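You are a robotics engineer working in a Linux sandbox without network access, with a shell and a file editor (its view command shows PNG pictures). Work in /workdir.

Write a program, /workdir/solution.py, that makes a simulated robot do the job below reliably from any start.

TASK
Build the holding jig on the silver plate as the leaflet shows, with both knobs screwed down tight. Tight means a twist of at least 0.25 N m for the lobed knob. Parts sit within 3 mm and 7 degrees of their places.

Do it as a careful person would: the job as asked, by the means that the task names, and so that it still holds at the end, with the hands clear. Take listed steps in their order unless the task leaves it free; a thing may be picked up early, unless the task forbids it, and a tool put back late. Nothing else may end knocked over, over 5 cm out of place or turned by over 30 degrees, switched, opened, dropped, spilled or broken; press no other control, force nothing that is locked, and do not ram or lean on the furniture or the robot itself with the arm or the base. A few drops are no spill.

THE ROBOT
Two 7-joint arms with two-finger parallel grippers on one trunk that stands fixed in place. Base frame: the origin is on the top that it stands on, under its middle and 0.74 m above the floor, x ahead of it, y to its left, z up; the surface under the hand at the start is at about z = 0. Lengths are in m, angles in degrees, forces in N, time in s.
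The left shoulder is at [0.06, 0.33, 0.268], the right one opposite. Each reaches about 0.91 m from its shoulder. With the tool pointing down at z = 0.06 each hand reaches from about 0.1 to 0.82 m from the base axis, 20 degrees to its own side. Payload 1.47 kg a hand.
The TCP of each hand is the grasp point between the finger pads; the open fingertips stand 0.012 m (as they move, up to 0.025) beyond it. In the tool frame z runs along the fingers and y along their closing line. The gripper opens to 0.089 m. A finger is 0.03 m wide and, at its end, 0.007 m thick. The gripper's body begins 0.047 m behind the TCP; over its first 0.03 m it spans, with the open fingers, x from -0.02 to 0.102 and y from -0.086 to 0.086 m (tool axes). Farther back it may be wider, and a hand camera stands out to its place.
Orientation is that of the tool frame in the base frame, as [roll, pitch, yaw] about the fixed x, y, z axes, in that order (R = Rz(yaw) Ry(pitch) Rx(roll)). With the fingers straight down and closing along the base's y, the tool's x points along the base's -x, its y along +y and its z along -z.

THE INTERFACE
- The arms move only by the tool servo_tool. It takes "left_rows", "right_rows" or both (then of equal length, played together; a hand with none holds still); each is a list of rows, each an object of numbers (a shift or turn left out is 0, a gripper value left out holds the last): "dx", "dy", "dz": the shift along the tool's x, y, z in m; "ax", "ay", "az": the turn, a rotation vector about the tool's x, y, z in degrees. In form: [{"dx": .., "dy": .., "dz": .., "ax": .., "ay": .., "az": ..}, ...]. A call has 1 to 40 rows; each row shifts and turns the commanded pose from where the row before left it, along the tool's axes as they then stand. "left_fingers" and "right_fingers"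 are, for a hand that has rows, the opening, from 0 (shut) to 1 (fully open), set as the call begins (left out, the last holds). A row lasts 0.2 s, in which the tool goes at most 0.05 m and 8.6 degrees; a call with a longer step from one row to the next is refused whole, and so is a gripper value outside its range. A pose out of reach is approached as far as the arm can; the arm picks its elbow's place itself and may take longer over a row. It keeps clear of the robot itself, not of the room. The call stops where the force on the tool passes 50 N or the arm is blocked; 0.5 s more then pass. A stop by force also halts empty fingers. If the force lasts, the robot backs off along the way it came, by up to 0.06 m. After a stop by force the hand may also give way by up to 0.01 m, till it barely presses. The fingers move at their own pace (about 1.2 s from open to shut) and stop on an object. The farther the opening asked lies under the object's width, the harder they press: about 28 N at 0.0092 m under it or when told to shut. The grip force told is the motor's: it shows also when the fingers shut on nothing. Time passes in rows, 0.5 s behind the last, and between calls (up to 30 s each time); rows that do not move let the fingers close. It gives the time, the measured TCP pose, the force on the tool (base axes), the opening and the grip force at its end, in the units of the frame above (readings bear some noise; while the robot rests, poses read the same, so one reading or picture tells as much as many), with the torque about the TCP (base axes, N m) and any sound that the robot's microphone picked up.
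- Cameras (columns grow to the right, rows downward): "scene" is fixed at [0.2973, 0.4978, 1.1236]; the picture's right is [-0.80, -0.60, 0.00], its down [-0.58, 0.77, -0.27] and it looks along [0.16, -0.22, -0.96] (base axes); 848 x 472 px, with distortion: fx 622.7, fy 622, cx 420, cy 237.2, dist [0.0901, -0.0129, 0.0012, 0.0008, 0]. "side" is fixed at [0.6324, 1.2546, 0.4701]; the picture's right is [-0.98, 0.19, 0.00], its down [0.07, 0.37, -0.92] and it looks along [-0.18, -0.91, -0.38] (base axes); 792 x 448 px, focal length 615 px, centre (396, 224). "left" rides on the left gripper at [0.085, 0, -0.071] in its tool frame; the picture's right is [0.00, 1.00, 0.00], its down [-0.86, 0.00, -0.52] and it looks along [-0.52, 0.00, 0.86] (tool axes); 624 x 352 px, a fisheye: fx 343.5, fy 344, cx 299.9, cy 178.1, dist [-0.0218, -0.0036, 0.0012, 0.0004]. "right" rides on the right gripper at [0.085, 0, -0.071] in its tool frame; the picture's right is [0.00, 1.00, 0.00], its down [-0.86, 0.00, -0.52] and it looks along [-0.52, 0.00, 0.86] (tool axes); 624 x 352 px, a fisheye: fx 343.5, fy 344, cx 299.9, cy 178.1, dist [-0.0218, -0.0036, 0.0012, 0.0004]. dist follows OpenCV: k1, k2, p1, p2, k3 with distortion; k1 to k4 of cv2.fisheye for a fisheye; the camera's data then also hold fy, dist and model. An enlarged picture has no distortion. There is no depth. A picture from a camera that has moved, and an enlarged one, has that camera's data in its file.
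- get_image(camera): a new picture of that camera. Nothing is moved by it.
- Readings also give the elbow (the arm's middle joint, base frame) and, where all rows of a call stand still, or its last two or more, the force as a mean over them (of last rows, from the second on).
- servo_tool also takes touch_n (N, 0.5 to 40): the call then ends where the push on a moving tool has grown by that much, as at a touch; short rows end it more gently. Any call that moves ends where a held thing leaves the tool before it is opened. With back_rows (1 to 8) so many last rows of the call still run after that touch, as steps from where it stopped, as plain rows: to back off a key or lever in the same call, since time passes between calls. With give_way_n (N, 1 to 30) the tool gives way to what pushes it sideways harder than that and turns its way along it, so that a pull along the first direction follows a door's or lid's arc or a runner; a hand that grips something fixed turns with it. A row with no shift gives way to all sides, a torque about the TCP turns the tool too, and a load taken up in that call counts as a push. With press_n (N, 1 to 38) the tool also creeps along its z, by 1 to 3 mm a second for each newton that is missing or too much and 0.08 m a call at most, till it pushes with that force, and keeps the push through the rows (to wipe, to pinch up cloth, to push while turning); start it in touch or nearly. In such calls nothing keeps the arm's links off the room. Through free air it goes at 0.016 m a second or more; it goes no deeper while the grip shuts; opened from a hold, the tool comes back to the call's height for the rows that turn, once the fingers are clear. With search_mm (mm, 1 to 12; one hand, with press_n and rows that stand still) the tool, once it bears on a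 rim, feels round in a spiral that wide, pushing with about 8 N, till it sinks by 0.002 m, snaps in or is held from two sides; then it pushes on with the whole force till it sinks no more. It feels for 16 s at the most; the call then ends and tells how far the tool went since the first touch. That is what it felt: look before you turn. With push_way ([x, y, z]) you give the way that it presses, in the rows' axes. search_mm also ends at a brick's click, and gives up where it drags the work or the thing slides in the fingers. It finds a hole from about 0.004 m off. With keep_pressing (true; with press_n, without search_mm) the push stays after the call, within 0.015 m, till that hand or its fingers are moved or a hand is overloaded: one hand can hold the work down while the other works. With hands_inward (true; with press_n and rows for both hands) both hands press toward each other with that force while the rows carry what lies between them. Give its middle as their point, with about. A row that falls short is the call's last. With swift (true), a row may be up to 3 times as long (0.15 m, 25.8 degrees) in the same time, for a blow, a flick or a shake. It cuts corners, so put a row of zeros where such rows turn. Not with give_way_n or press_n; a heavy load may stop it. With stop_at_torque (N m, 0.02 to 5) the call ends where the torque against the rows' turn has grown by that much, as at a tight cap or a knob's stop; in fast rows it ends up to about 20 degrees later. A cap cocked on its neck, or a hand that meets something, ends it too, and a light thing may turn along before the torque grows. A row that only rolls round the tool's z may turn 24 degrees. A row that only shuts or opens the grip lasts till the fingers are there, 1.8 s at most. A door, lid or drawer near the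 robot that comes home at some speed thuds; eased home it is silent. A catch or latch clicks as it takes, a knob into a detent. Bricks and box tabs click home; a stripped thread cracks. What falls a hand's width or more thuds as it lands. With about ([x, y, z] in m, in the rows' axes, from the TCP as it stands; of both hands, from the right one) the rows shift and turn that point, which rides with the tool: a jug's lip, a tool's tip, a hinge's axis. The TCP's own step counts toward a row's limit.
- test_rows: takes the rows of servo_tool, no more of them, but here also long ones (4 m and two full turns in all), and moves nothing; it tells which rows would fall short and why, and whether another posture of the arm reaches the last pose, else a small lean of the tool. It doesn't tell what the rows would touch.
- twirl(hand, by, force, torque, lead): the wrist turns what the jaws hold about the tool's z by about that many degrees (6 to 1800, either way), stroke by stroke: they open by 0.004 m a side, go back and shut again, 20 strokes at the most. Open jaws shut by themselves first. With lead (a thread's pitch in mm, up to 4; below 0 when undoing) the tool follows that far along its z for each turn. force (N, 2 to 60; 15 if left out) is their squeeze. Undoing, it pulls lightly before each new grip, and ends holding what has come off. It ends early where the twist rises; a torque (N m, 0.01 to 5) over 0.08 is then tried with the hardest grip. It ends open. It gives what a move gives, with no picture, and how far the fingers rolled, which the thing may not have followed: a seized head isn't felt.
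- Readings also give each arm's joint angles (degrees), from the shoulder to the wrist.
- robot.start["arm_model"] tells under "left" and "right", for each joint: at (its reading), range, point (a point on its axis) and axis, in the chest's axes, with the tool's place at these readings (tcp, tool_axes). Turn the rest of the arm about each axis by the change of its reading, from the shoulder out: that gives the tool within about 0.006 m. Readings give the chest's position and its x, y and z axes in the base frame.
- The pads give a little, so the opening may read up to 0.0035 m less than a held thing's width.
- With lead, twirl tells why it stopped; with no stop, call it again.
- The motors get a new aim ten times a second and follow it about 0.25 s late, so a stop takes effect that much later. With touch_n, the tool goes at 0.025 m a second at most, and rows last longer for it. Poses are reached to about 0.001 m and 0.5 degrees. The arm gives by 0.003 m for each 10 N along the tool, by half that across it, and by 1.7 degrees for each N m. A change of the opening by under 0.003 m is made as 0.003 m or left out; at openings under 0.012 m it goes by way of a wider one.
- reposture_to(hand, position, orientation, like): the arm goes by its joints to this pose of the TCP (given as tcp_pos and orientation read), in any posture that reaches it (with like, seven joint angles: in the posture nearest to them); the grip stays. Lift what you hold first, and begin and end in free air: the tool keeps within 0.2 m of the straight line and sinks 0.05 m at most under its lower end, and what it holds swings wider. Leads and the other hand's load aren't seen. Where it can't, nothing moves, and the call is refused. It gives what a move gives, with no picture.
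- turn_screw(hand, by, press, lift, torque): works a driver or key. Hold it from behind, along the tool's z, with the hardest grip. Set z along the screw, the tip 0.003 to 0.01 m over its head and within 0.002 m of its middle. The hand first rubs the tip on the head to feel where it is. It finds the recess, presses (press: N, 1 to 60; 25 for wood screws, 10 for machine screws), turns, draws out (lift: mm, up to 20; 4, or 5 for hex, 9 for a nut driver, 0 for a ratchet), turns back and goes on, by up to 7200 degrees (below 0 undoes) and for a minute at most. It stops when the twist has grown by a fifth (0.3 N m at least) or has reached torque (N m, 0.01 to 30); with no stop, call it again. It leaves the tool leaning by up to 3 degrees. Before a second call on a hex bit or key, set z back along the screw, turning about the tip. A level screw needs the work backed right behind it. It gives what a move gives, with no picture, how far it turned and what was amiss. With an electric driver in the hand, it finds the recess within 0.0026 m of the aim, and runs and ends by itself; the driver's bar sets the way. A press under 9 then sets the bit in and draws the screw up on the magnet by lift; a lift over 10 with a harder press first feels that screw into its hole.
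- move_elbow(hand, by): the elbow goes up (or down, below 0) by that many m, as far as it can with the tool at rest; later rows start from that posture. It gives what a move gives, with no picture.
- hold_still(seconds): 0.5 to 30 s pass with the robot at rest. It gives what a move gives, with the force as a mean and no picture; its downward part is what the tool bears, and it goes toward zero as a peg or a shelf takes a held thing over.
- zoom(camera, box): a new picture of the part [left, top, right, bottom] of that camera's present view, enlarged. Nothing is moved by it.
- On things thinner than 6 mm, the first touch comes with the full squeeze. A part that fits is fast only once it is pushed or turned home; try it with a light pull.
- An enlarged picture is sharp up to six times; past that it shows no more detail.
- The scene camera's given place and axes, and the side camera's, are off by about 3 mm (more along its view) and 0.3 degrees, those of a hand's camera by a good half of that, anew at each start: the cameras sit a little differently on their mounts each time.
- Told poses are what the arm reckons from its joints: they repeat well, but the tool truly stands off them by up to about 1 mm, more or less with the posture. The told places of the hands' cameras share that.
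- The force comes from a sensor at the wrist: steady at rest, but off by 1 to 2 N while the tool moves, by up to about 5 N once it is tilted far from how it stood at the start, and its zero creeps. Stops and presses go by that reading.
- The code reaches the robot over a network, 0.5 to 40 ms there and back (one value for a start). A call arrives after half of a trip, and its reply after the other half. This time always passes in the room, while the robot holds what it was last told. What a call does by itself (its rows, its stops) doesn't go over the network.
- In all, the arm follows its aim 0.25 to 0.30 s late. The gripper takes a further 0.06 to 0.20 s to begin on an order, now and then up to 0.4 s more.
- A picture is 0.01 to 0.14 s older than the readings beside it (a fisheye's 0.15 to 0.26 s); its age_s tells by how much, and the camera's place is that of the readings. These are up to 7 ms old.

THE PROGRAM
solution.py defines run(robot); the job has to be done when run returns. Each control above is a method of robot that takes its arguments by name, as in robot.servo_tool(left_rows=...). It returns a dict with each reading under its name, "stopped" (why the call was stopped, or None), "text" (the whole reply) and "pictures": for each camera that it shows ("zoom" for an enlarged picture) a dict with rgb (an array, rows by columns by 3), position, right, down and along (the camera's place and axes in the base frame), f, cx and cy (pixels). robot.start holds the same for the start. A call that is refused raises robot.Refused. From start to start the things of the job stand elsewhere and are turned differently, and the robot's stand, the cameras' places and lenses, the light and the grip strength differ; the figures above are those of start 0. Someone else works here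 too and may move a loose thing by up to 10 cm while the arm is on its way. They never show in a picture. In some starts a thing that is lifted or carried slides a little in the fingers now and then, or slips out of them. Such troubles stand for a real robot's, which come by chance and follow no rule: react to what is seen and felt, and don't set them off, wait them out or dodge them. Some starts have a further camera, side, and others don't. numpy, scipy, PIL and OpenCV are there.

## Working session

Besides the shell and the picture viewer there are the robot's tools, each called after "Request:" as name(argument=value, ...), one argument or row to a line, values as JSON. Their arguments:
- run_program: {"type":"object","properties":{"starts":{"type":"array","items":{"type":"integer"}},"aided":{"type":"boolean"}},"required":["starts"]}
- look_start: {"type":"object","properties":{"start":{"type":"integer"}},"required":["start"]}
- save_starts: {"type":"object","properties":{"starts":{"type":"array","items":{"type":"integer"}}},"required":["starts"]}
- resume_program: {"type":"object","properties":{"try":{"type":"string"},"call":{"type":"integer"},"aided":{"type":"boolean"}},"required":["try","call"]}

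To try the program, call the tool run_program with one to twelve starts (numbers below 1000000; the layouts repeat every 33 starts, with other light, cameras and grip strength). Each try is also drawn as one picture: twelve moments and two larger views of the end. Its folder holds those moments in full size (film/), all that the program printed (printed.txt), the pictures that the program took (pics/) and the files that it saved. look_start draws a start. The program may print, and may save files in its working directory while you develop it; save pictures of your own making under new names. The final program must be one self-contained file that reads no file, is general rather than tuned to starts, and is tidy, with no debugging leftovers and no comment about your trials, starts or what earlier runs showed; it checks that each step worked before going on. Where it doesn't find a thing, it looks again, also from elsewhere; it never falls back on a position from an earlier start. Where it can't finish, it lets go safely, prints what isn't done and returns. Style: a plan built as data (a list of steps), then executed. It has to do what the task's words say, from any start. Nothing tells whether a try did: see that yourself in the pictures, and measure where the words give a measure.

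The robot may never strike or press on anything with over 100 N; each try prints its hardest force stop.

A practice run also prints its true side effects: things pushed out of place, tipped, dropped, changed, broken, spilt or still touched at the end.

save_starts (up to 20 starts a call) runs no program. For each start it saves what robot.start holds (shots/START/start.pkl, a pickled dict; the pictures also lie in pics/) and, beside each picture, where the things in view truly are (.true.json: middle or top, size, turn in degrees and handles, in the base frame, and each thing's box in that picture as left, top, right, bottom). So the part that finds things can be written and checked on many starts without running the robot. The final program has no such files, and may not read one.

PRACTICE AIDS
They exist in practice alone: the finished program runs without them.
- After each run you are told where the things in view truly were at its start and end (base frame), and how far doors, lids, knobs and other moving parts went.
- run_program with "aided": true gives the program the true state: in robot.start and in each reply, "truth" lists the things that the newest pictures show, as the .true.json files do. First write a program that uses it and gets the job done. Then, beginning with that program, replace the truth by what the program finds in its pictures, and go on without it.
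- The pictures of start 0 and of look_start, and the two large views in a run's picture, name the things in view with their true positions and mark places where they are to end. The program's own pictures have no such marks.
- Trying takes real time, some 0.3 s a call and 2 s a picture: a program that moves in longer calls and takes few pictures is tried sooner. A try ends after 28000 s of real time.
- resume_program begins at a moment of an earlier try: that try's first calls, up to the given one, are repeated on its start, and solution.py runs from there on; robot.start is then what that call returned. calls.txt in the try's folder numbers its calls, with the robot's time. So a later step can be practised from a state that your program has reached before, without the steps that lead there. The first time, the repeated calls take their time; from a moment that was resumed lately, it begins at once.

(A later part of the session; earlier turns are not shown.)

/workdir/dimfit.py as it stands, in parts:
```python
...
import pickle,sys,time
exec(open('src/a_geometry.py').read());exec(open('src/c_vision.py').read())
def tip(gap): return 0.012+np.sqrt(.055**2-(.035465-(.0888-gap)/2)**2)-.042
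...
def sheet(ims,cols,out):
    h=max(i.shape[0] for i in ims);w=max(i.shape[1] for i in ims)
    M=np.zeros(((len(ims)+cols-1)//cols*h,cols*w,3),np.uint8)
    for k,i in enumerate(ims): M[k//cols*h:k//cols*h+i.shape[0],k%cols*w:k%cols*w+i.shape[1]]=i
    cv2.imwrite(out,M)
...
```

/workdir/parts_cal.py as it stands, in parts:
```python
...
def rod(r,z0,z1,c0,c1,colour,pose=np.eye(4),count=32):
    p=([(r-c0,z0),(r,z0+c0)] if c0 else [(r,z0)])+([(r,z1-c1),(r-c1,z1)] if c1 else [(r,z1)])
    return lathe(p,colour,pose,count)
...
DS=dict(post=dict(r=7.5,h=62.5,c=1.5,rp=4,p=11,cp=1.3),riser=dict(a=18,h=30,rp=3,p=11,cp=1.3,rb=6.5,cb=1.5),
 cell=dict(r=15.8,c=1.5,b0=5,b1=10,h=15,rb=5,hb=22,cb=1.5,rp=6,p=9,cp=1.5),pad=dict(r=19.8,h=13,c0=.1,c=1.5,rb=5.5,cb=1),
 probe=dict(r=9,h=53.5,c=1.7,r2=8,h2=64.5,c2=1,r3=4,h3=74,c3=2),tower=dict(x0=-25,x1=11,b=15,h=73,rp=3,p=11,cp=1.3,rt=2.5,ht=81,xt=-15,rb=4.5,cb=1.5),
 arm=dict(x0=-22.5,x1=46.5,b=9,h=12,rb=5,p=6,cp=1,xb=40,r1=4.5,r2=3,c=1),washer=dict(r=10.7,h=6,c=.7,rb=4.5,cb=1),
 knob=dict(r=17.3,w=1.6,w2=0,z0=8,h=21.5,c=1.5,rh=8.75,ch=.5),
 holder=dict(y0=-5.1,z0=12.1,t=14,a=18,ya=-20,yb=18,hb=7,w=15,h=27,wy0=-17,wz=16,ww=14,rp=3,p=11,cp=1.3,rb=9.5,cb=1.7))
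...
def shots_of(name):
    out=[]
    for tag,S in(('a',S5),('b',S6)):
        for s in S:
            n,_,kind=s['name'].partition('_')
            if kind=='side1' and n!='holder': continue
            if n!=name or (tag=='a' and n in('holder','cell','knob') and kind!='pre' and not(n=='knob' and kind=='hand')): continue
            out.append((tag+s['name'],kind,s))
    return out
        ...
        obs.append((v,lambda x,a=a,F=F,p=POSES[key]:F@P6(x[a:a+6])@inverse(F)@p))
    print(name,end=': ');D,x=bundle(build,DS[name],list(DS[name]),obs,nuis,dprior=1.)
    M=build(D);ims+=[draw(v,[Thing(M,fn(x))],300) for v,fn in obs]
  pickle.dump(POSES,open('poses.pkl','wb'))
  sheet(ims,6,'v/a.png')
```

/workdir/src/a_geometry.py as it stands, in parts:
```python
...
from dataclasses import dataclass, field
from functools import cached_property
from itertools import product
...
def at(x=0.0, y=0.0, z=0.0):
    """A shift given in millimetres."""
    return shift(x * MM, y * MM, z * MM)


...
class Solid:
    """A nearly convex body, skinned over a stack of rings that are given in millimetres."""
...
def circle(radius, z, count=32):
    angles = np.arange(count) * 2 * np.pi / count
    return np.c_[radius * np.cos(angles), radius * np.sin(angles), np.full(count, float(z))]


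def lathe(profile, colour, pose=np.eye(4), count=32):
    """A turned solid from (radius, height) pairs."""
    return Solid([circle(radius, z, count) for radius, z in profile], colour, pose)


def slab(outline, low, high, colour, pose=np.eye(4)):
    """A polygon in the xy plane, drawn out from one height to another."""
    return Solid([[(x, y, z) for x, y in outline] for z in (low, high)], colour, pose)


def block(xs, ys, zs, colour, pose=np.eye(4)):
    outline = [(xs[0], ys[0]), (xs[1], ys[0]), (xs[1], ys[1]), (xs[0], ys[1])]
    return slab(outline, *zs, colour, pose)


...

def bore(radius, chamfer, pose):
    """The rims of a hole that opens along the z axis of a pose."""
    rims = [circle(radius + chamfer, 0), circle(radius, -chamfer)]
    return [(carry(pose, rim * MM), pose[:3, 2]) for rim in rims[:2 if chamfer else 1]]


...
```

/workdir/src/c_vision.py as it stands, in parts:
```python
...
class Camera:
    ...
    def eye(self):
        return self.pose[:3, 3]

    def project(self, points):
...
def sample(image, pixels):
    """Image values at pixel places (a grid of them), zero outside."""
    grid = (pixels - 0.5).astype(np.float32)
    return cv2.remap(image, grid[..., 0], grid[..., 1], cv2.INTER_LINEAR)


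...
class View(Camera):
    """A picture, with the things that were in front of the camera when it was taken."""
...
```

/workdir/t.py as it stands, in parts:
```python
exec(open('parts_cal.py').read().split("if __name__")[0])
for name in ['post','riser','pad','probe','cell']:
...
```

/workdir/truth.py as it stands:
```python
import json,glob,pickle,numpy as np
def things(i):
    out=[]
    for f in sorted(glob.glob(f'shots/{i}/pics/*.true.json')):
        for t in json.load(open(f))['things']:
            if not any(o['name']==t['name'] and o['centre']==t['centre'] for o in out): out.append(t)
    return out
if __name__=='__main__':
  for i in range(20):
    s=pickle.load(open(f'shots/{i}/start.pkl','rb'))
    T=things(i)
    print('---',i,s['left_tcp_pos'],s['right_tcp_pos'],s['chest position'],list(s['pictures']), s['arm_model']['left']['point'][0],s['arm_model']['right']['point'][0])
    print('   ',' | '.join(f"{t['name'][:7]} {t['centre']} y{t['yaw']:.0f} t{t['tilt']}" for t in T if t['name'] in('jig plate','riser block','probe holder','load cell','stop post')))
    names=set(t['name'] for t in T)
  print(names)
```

View /workdir/v/a.png

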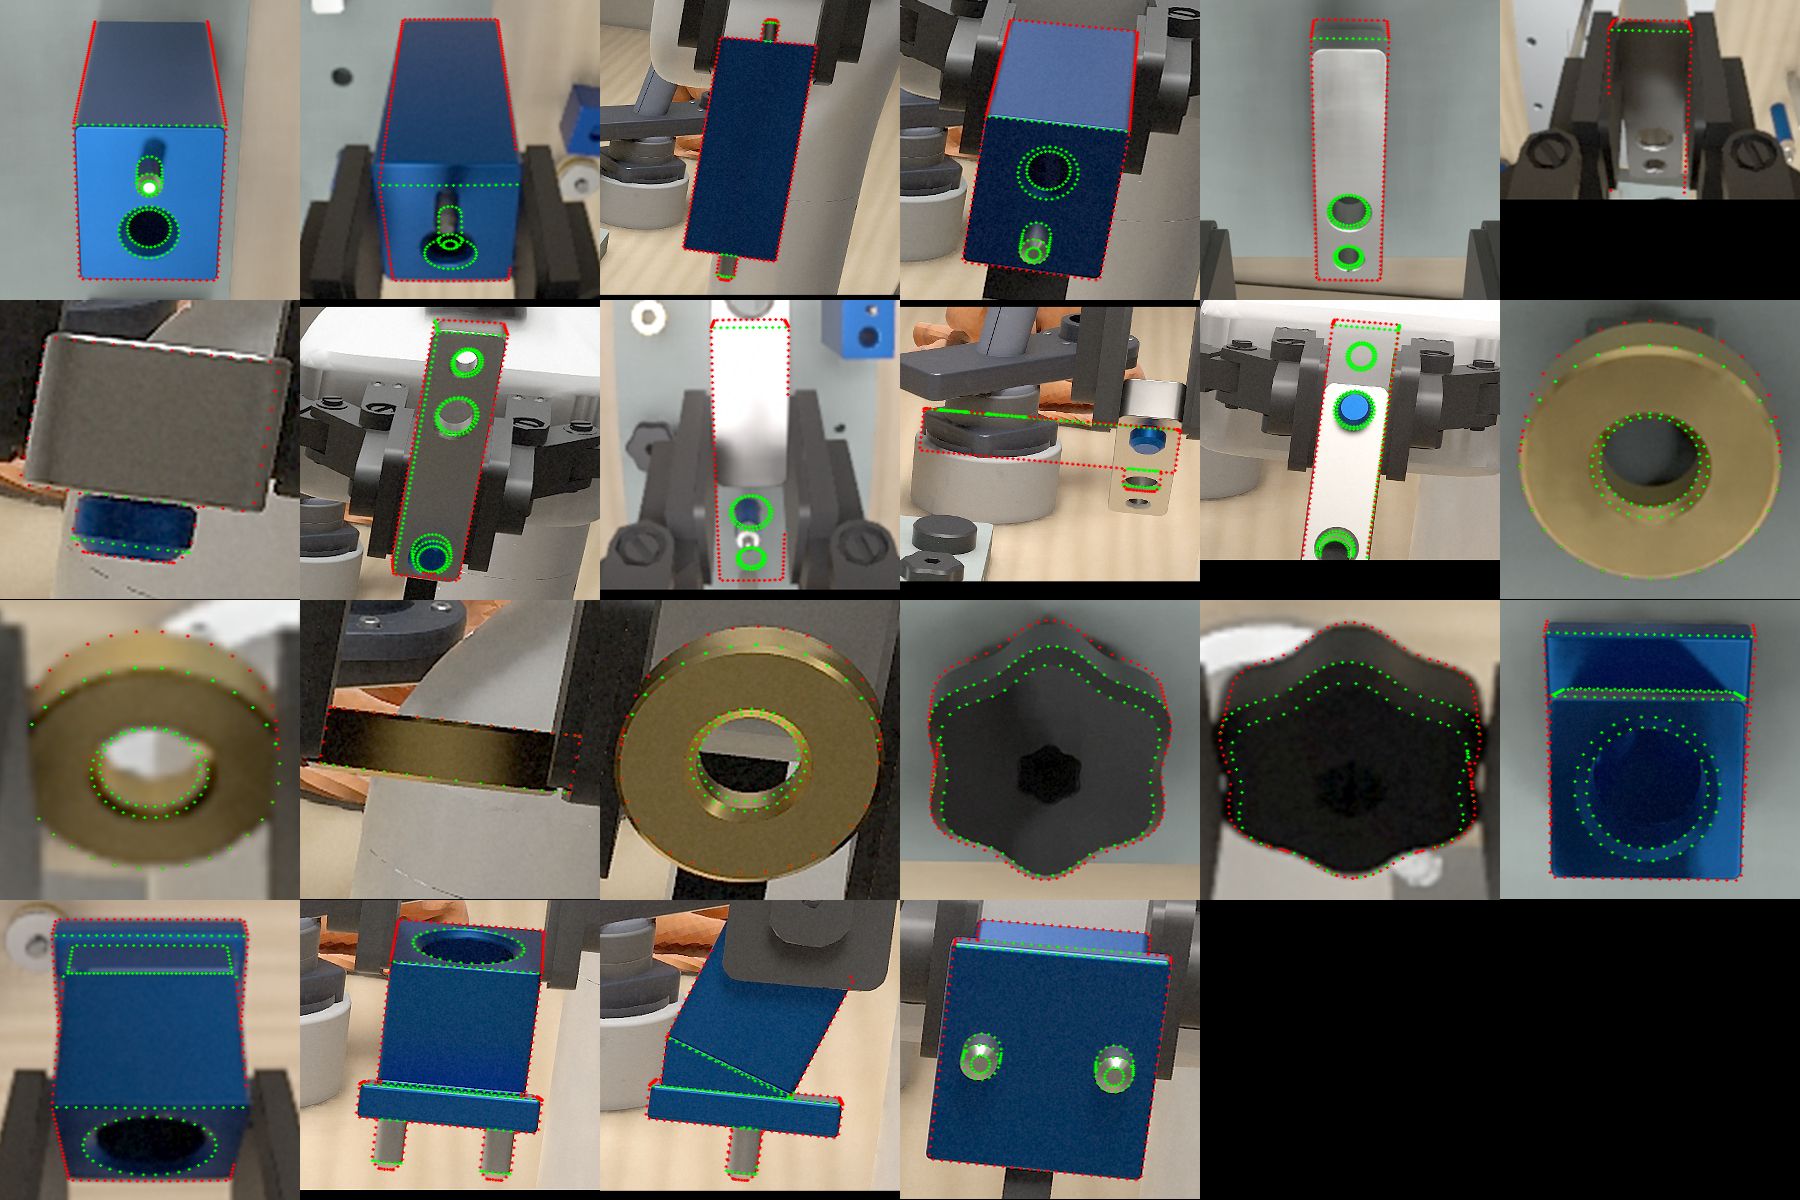

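```bash
cd /workdir; python3 -c "
from truth import *
print({t['name']:(t['size'],t['foot_top_z']) for t in things(13)+things(17)})"
python3 - <<'E'
s=open('parts_cal.py').read()
s=s.replace("if kind=='side1' and n!='holder': continue","if (kind=='side1' and n!='holder') or (n=='arm' and (tag=='b' or kind in('hand','side0'))) or (n=='washer' and kind=='side0'): continue")
s=s.replace("arm=dict(x0=-22.5,x1=46.5,b=9,h=12,rb=5,p=6,cp=1,xb=40,","arm=dict(x0=-22,x1=47,b=9,h=12,rb=5,p=6,cp=1,xb=40,").replace("washer=dict(r=10.7,h=6,c=.7,rb=4.5,cb=1)","washer=dict(r=11,h=6,c=.7,rb=4.3,cb=1.4)").replace("300)","440)").replace("sheet(ims,6","sheet(ims,4")
s=s.replace("list(DS[name]),obs","[k for k in DS[name] if (name,k) not in(('arm','h'),('washer','h'),('washer','r'))],obs")
open('parts_cal.py','w').write(s)
E
rm poses.pkl; python3 parts_cal.py arm washer | grep -v '^[ab][a-z]*_'
```

```text
{'jig plate': ([0.27, 0.17, 0.12], [0.0, 0.12]), 'riser block': ([0.036, 0.036, 0.041], [0.0, 0.041]), 'load cell': ([0.032, 0.032, 0.031], [0.0, 0.031]), 'rest pad': ([0.04, 0.04, 0.013], [0.022, 0.035]), 'probe holder': ([0.036, 0.038, 0.053], [0.011, 0.064]), 'touch probe': ([0.018, 0.018, 0.074], [0.004, 0.079]), 'stop post': ([0.015, 0.015, 0.074], [0.011, 0.084]), 'clamp tower': ([0.036, 0.03, 0.092], [0.011, 0.103]), 'clamp arm': ([0.069, 0.018, 0.018], [0.023, 0.041]), 'brass washer': ([0.021, 0.021, 0.006], [0.029, 0.035])}Traceback (most recent call last):
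  File "/workdir/parts_cal.py", line 51, in <module>
    T=toolpose(s);gap=s.get('gap') or [o for _,k,o in sh if k=='hand'][-1 if key[0]=='b' else 0]['gap']
                                      ~~~~~~~~~~~~~~~~~~~~~~~~~~~~~~~~^^^^^^^^^^^^^^^^^^^^^^^^^^
IndexError: list index out of range
```

View /workdir/v/a.png

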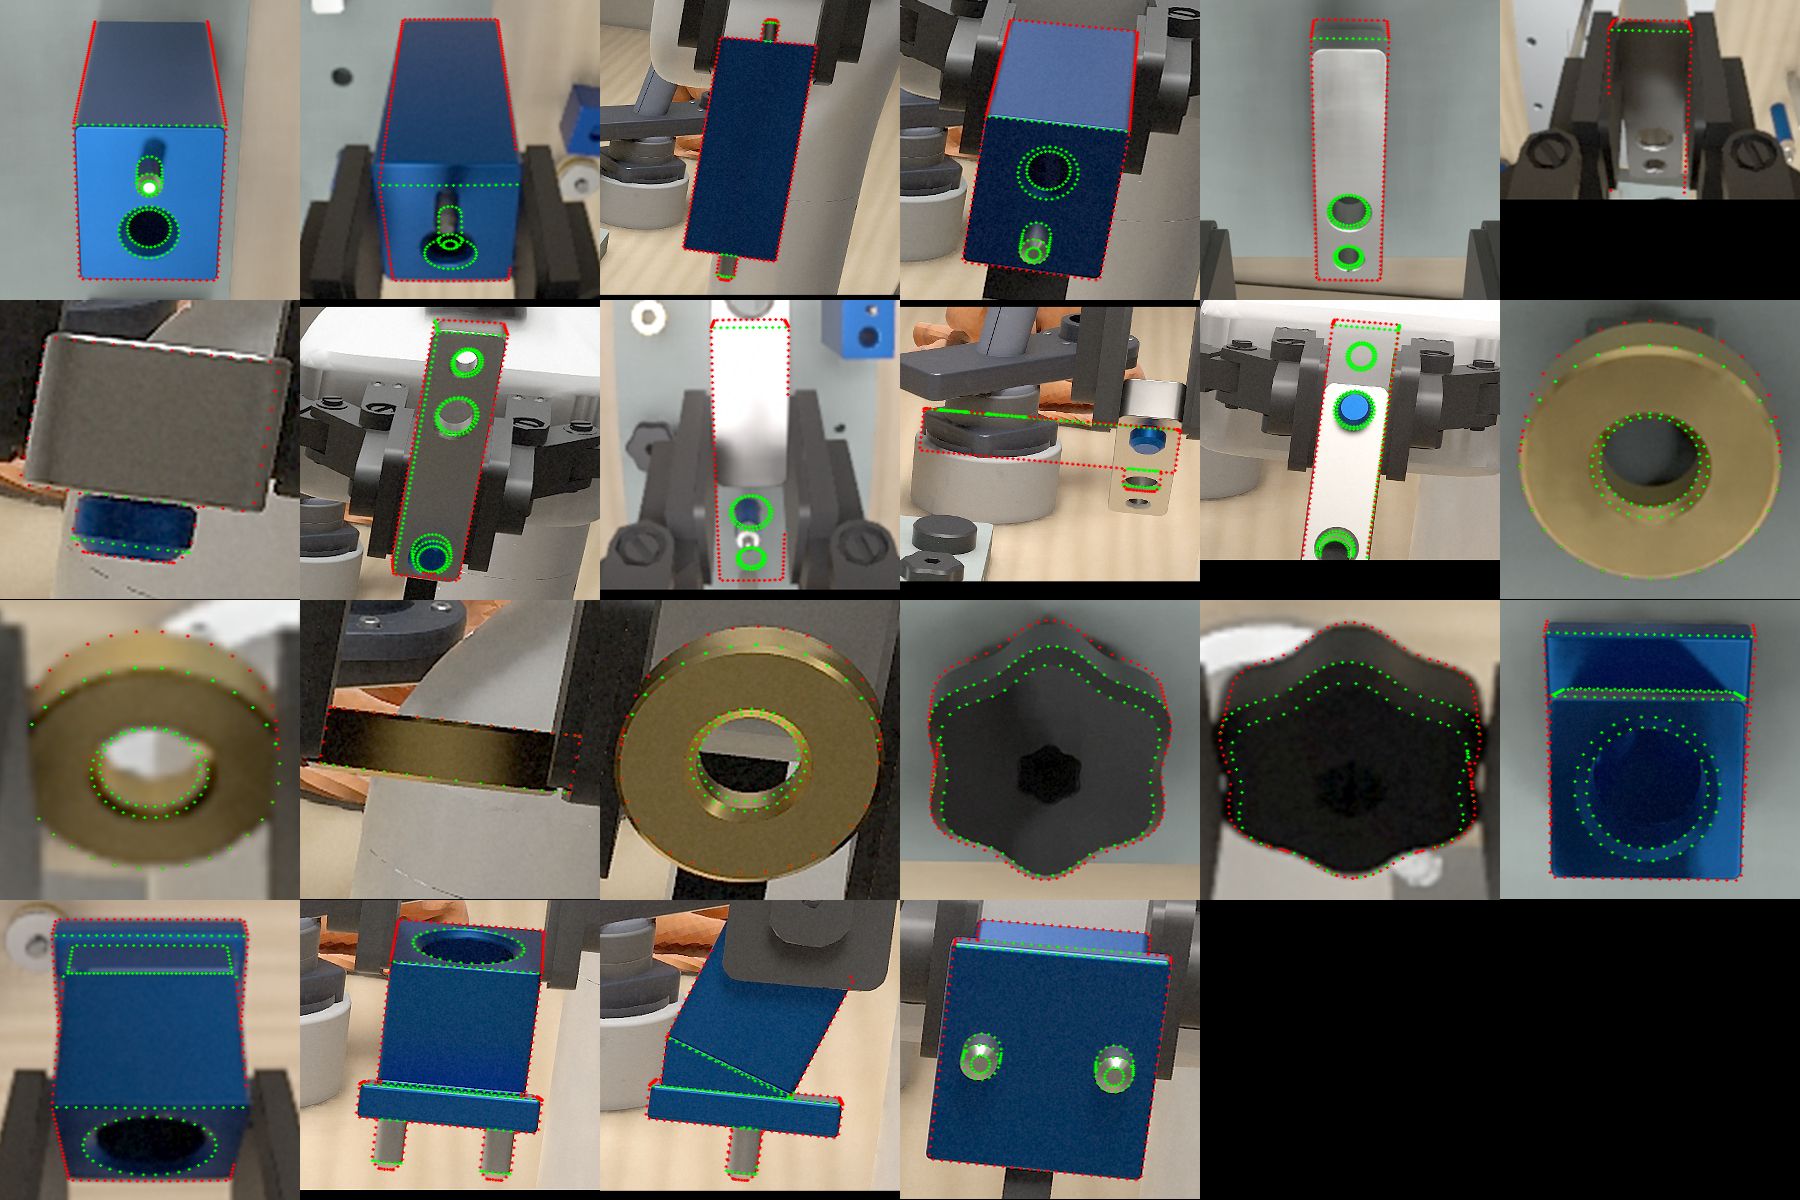

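```bash
cd /workdir
python3 - <<'E'
s=open('src/a_geometry.py').read()
old=s[s.index("def lathe("):s.index("def slab(")]
new='''def rod(radius, low, high, colour, chamfers=(0, 0), pose=np.eye(4)):
    """A cylinder along z, with chamfers at its lower and upper end."""
    below, above = chamfers
    profile = [(radius - below, low), (radius, low + below), (radius, high - above),
               (radius - above, high)]
    count = 32 if radius > 4.5 else 16
    return Solid([circle(r, z, count) for r, z in dict.fromkeys(profile)], colour, pose)


'''
s=s.replace(old,new)
old=s[s.index("def block("):s.index("def bore(")]
new='''def block(xs, ys, zs, colour, pose=np.eye(4), corner=0):
    """A box whose upright edges may be rounded."""
    arc = np.linspace(0, 90, 5 if corner else 1)
    centres = [(xs[1] - corner, ys[1] - corner), (xs[0] + corner, ys[1] - corner),
               (xs[0] + corner, ys[0] + corner), (xs[1] - corner, ys[0] + corner)]
    outline = [(x + corner * np.cos(a), y + corner * np.sin(a))
               for i, (x, y) in enumerate(centres) for a in np.radians(90 * i + arc)]
    return slab(outline, *zs, colour, pose)


def dowel(x):
    """A steel pin under a part's foot."""
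    return rod(3, -11, 0, "metal", (1.5, 0), at(x))


'''
s=s.replace(old,new)
s=s.replace("from functools import cached_property","from functools import cache, cached_property")
open('src/a_geometry.py','w').write(s)
E
cat > t.py <<'E'
exec(open('dimfit.py').read())
from truth import things
ims=[]
for k in (1,3,5,7,8,13,16):
    s=pickle.load(open(f'runs/007_start{k}/shots.pkl','rb'))[0];v=View(s)
    xs=np.arange(-.2,1.2,.003);ys=np.arange(1.0,-.5,-.003)
    X,Y=np.meshgrid(xs,ys);o=sample(v.rgb,v.project(np.dstack([X,Y,X*0+.015])))
    ims.append(np.clip(o[...,::-1]*1.2,0,255).astype(np.uint8))
    def c(p):
        px=v.project(np.array(p)).astype(int);r=np.median(v.rgb[px[1]-6:px[1]+7,px[0]-6:px[0]+7].reshape(-1,3),0);return r
    T=things(k);pl=[t for t in T if t['name']=='jig plate'][0]['centre'];pads=[np.array(t['centre'])+[.04,.04,0] for t in T if t['name']=='rest pad']
    f=lambda r:'%.0f/%.2f/%.2f'%(r.mean(),np.log(r[2]/r[0]),np.log(r[1]**2/r[0]/r[2]))
    print(k,'wood',f(c([.45,.58,0])),f(c([.5,.16,0])),'plate',f(c([pl[0],pl[1],.016])),'tray',f(c(pads[0])),f(c(pads[1])),'leaf',f(c([.66,.16,.05])),'floor',f(c([.42,.85,0])))
ims.append(cv2.resize(np.vstack([s['rgb'][...,::-1] for s in pickle.load(open(f'runs/007_start5/shots.pkl','rb'))[2:]]),(443,500)))
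sheet(ims,4,'v/a.png')
E
python3 t.py
```

```text
1 wood 135/-0.42/0.06 128/-0.46/0.07 plate 216/-0.02/-0.01 tray 92/-0.01/0.10 114/-0.01/0.10 leaf 153/-0.13/-0.01 floor 92/-0.15/-0.02
3 wood 158/-0.36/0.07 143/-0.47/0.12 plate 246/-0.02/0.00 tray 110/-0.04/0.14 137/-0.04/0.12 leaf 164/-0.17/0.06 floor nan/nan/nan
5 wood 122/-0.33/0.08 107/-0.44/0.09 plate 200/0.01/0.00 tray 84/0.01/0.11 93/0.03/0.12 leaf 133/-0.12/0.03 floor nan/nan/nan
7 wood 175/-0.30/0.02 158/-0.39/0.06 plate 255/0.00/0.00 tray 118/0.02/0.08 144/0.03/0.08 leaf 190/-0.10/-0.00 floor 79/-0.13/0.00
8 wood 125/-0.61/0.11 134/-0.53/0.09 plate 239/-0.09/0.01 tray 102/-0.15/0.11 121/-0.16/0.11 leaf 155/-0.27/0.02 floor 122/-0.57/0.10
13 wood 133/-0.48/0.09 132/-0.47/0.08 plate 232/-0.04/0.01 tray 97/-0.09/0.11 118/-0.10/0.11 leaf 150/-0.21/0.03 floor 83/-0.22/0.04
16 wood 129/-0.38/0.07 129/-0.39/0.05 plate 217/0.01/-0.03 tray 97/0.03/0.07 119/0.03/0.09 leaf 157/-0.11/0.00 floor 86/-0.12/-0.02
numpy/_core/fromnumeric.py:3860: RuntimeWarning: Mean of empty slice.
  return _methods._mean(a, axis=axis, dtype=dtype,
numpy/_core/_methods.py:136: RuntimeWarning: invalid value encountered in divide
  ret = um.true_divide(
```

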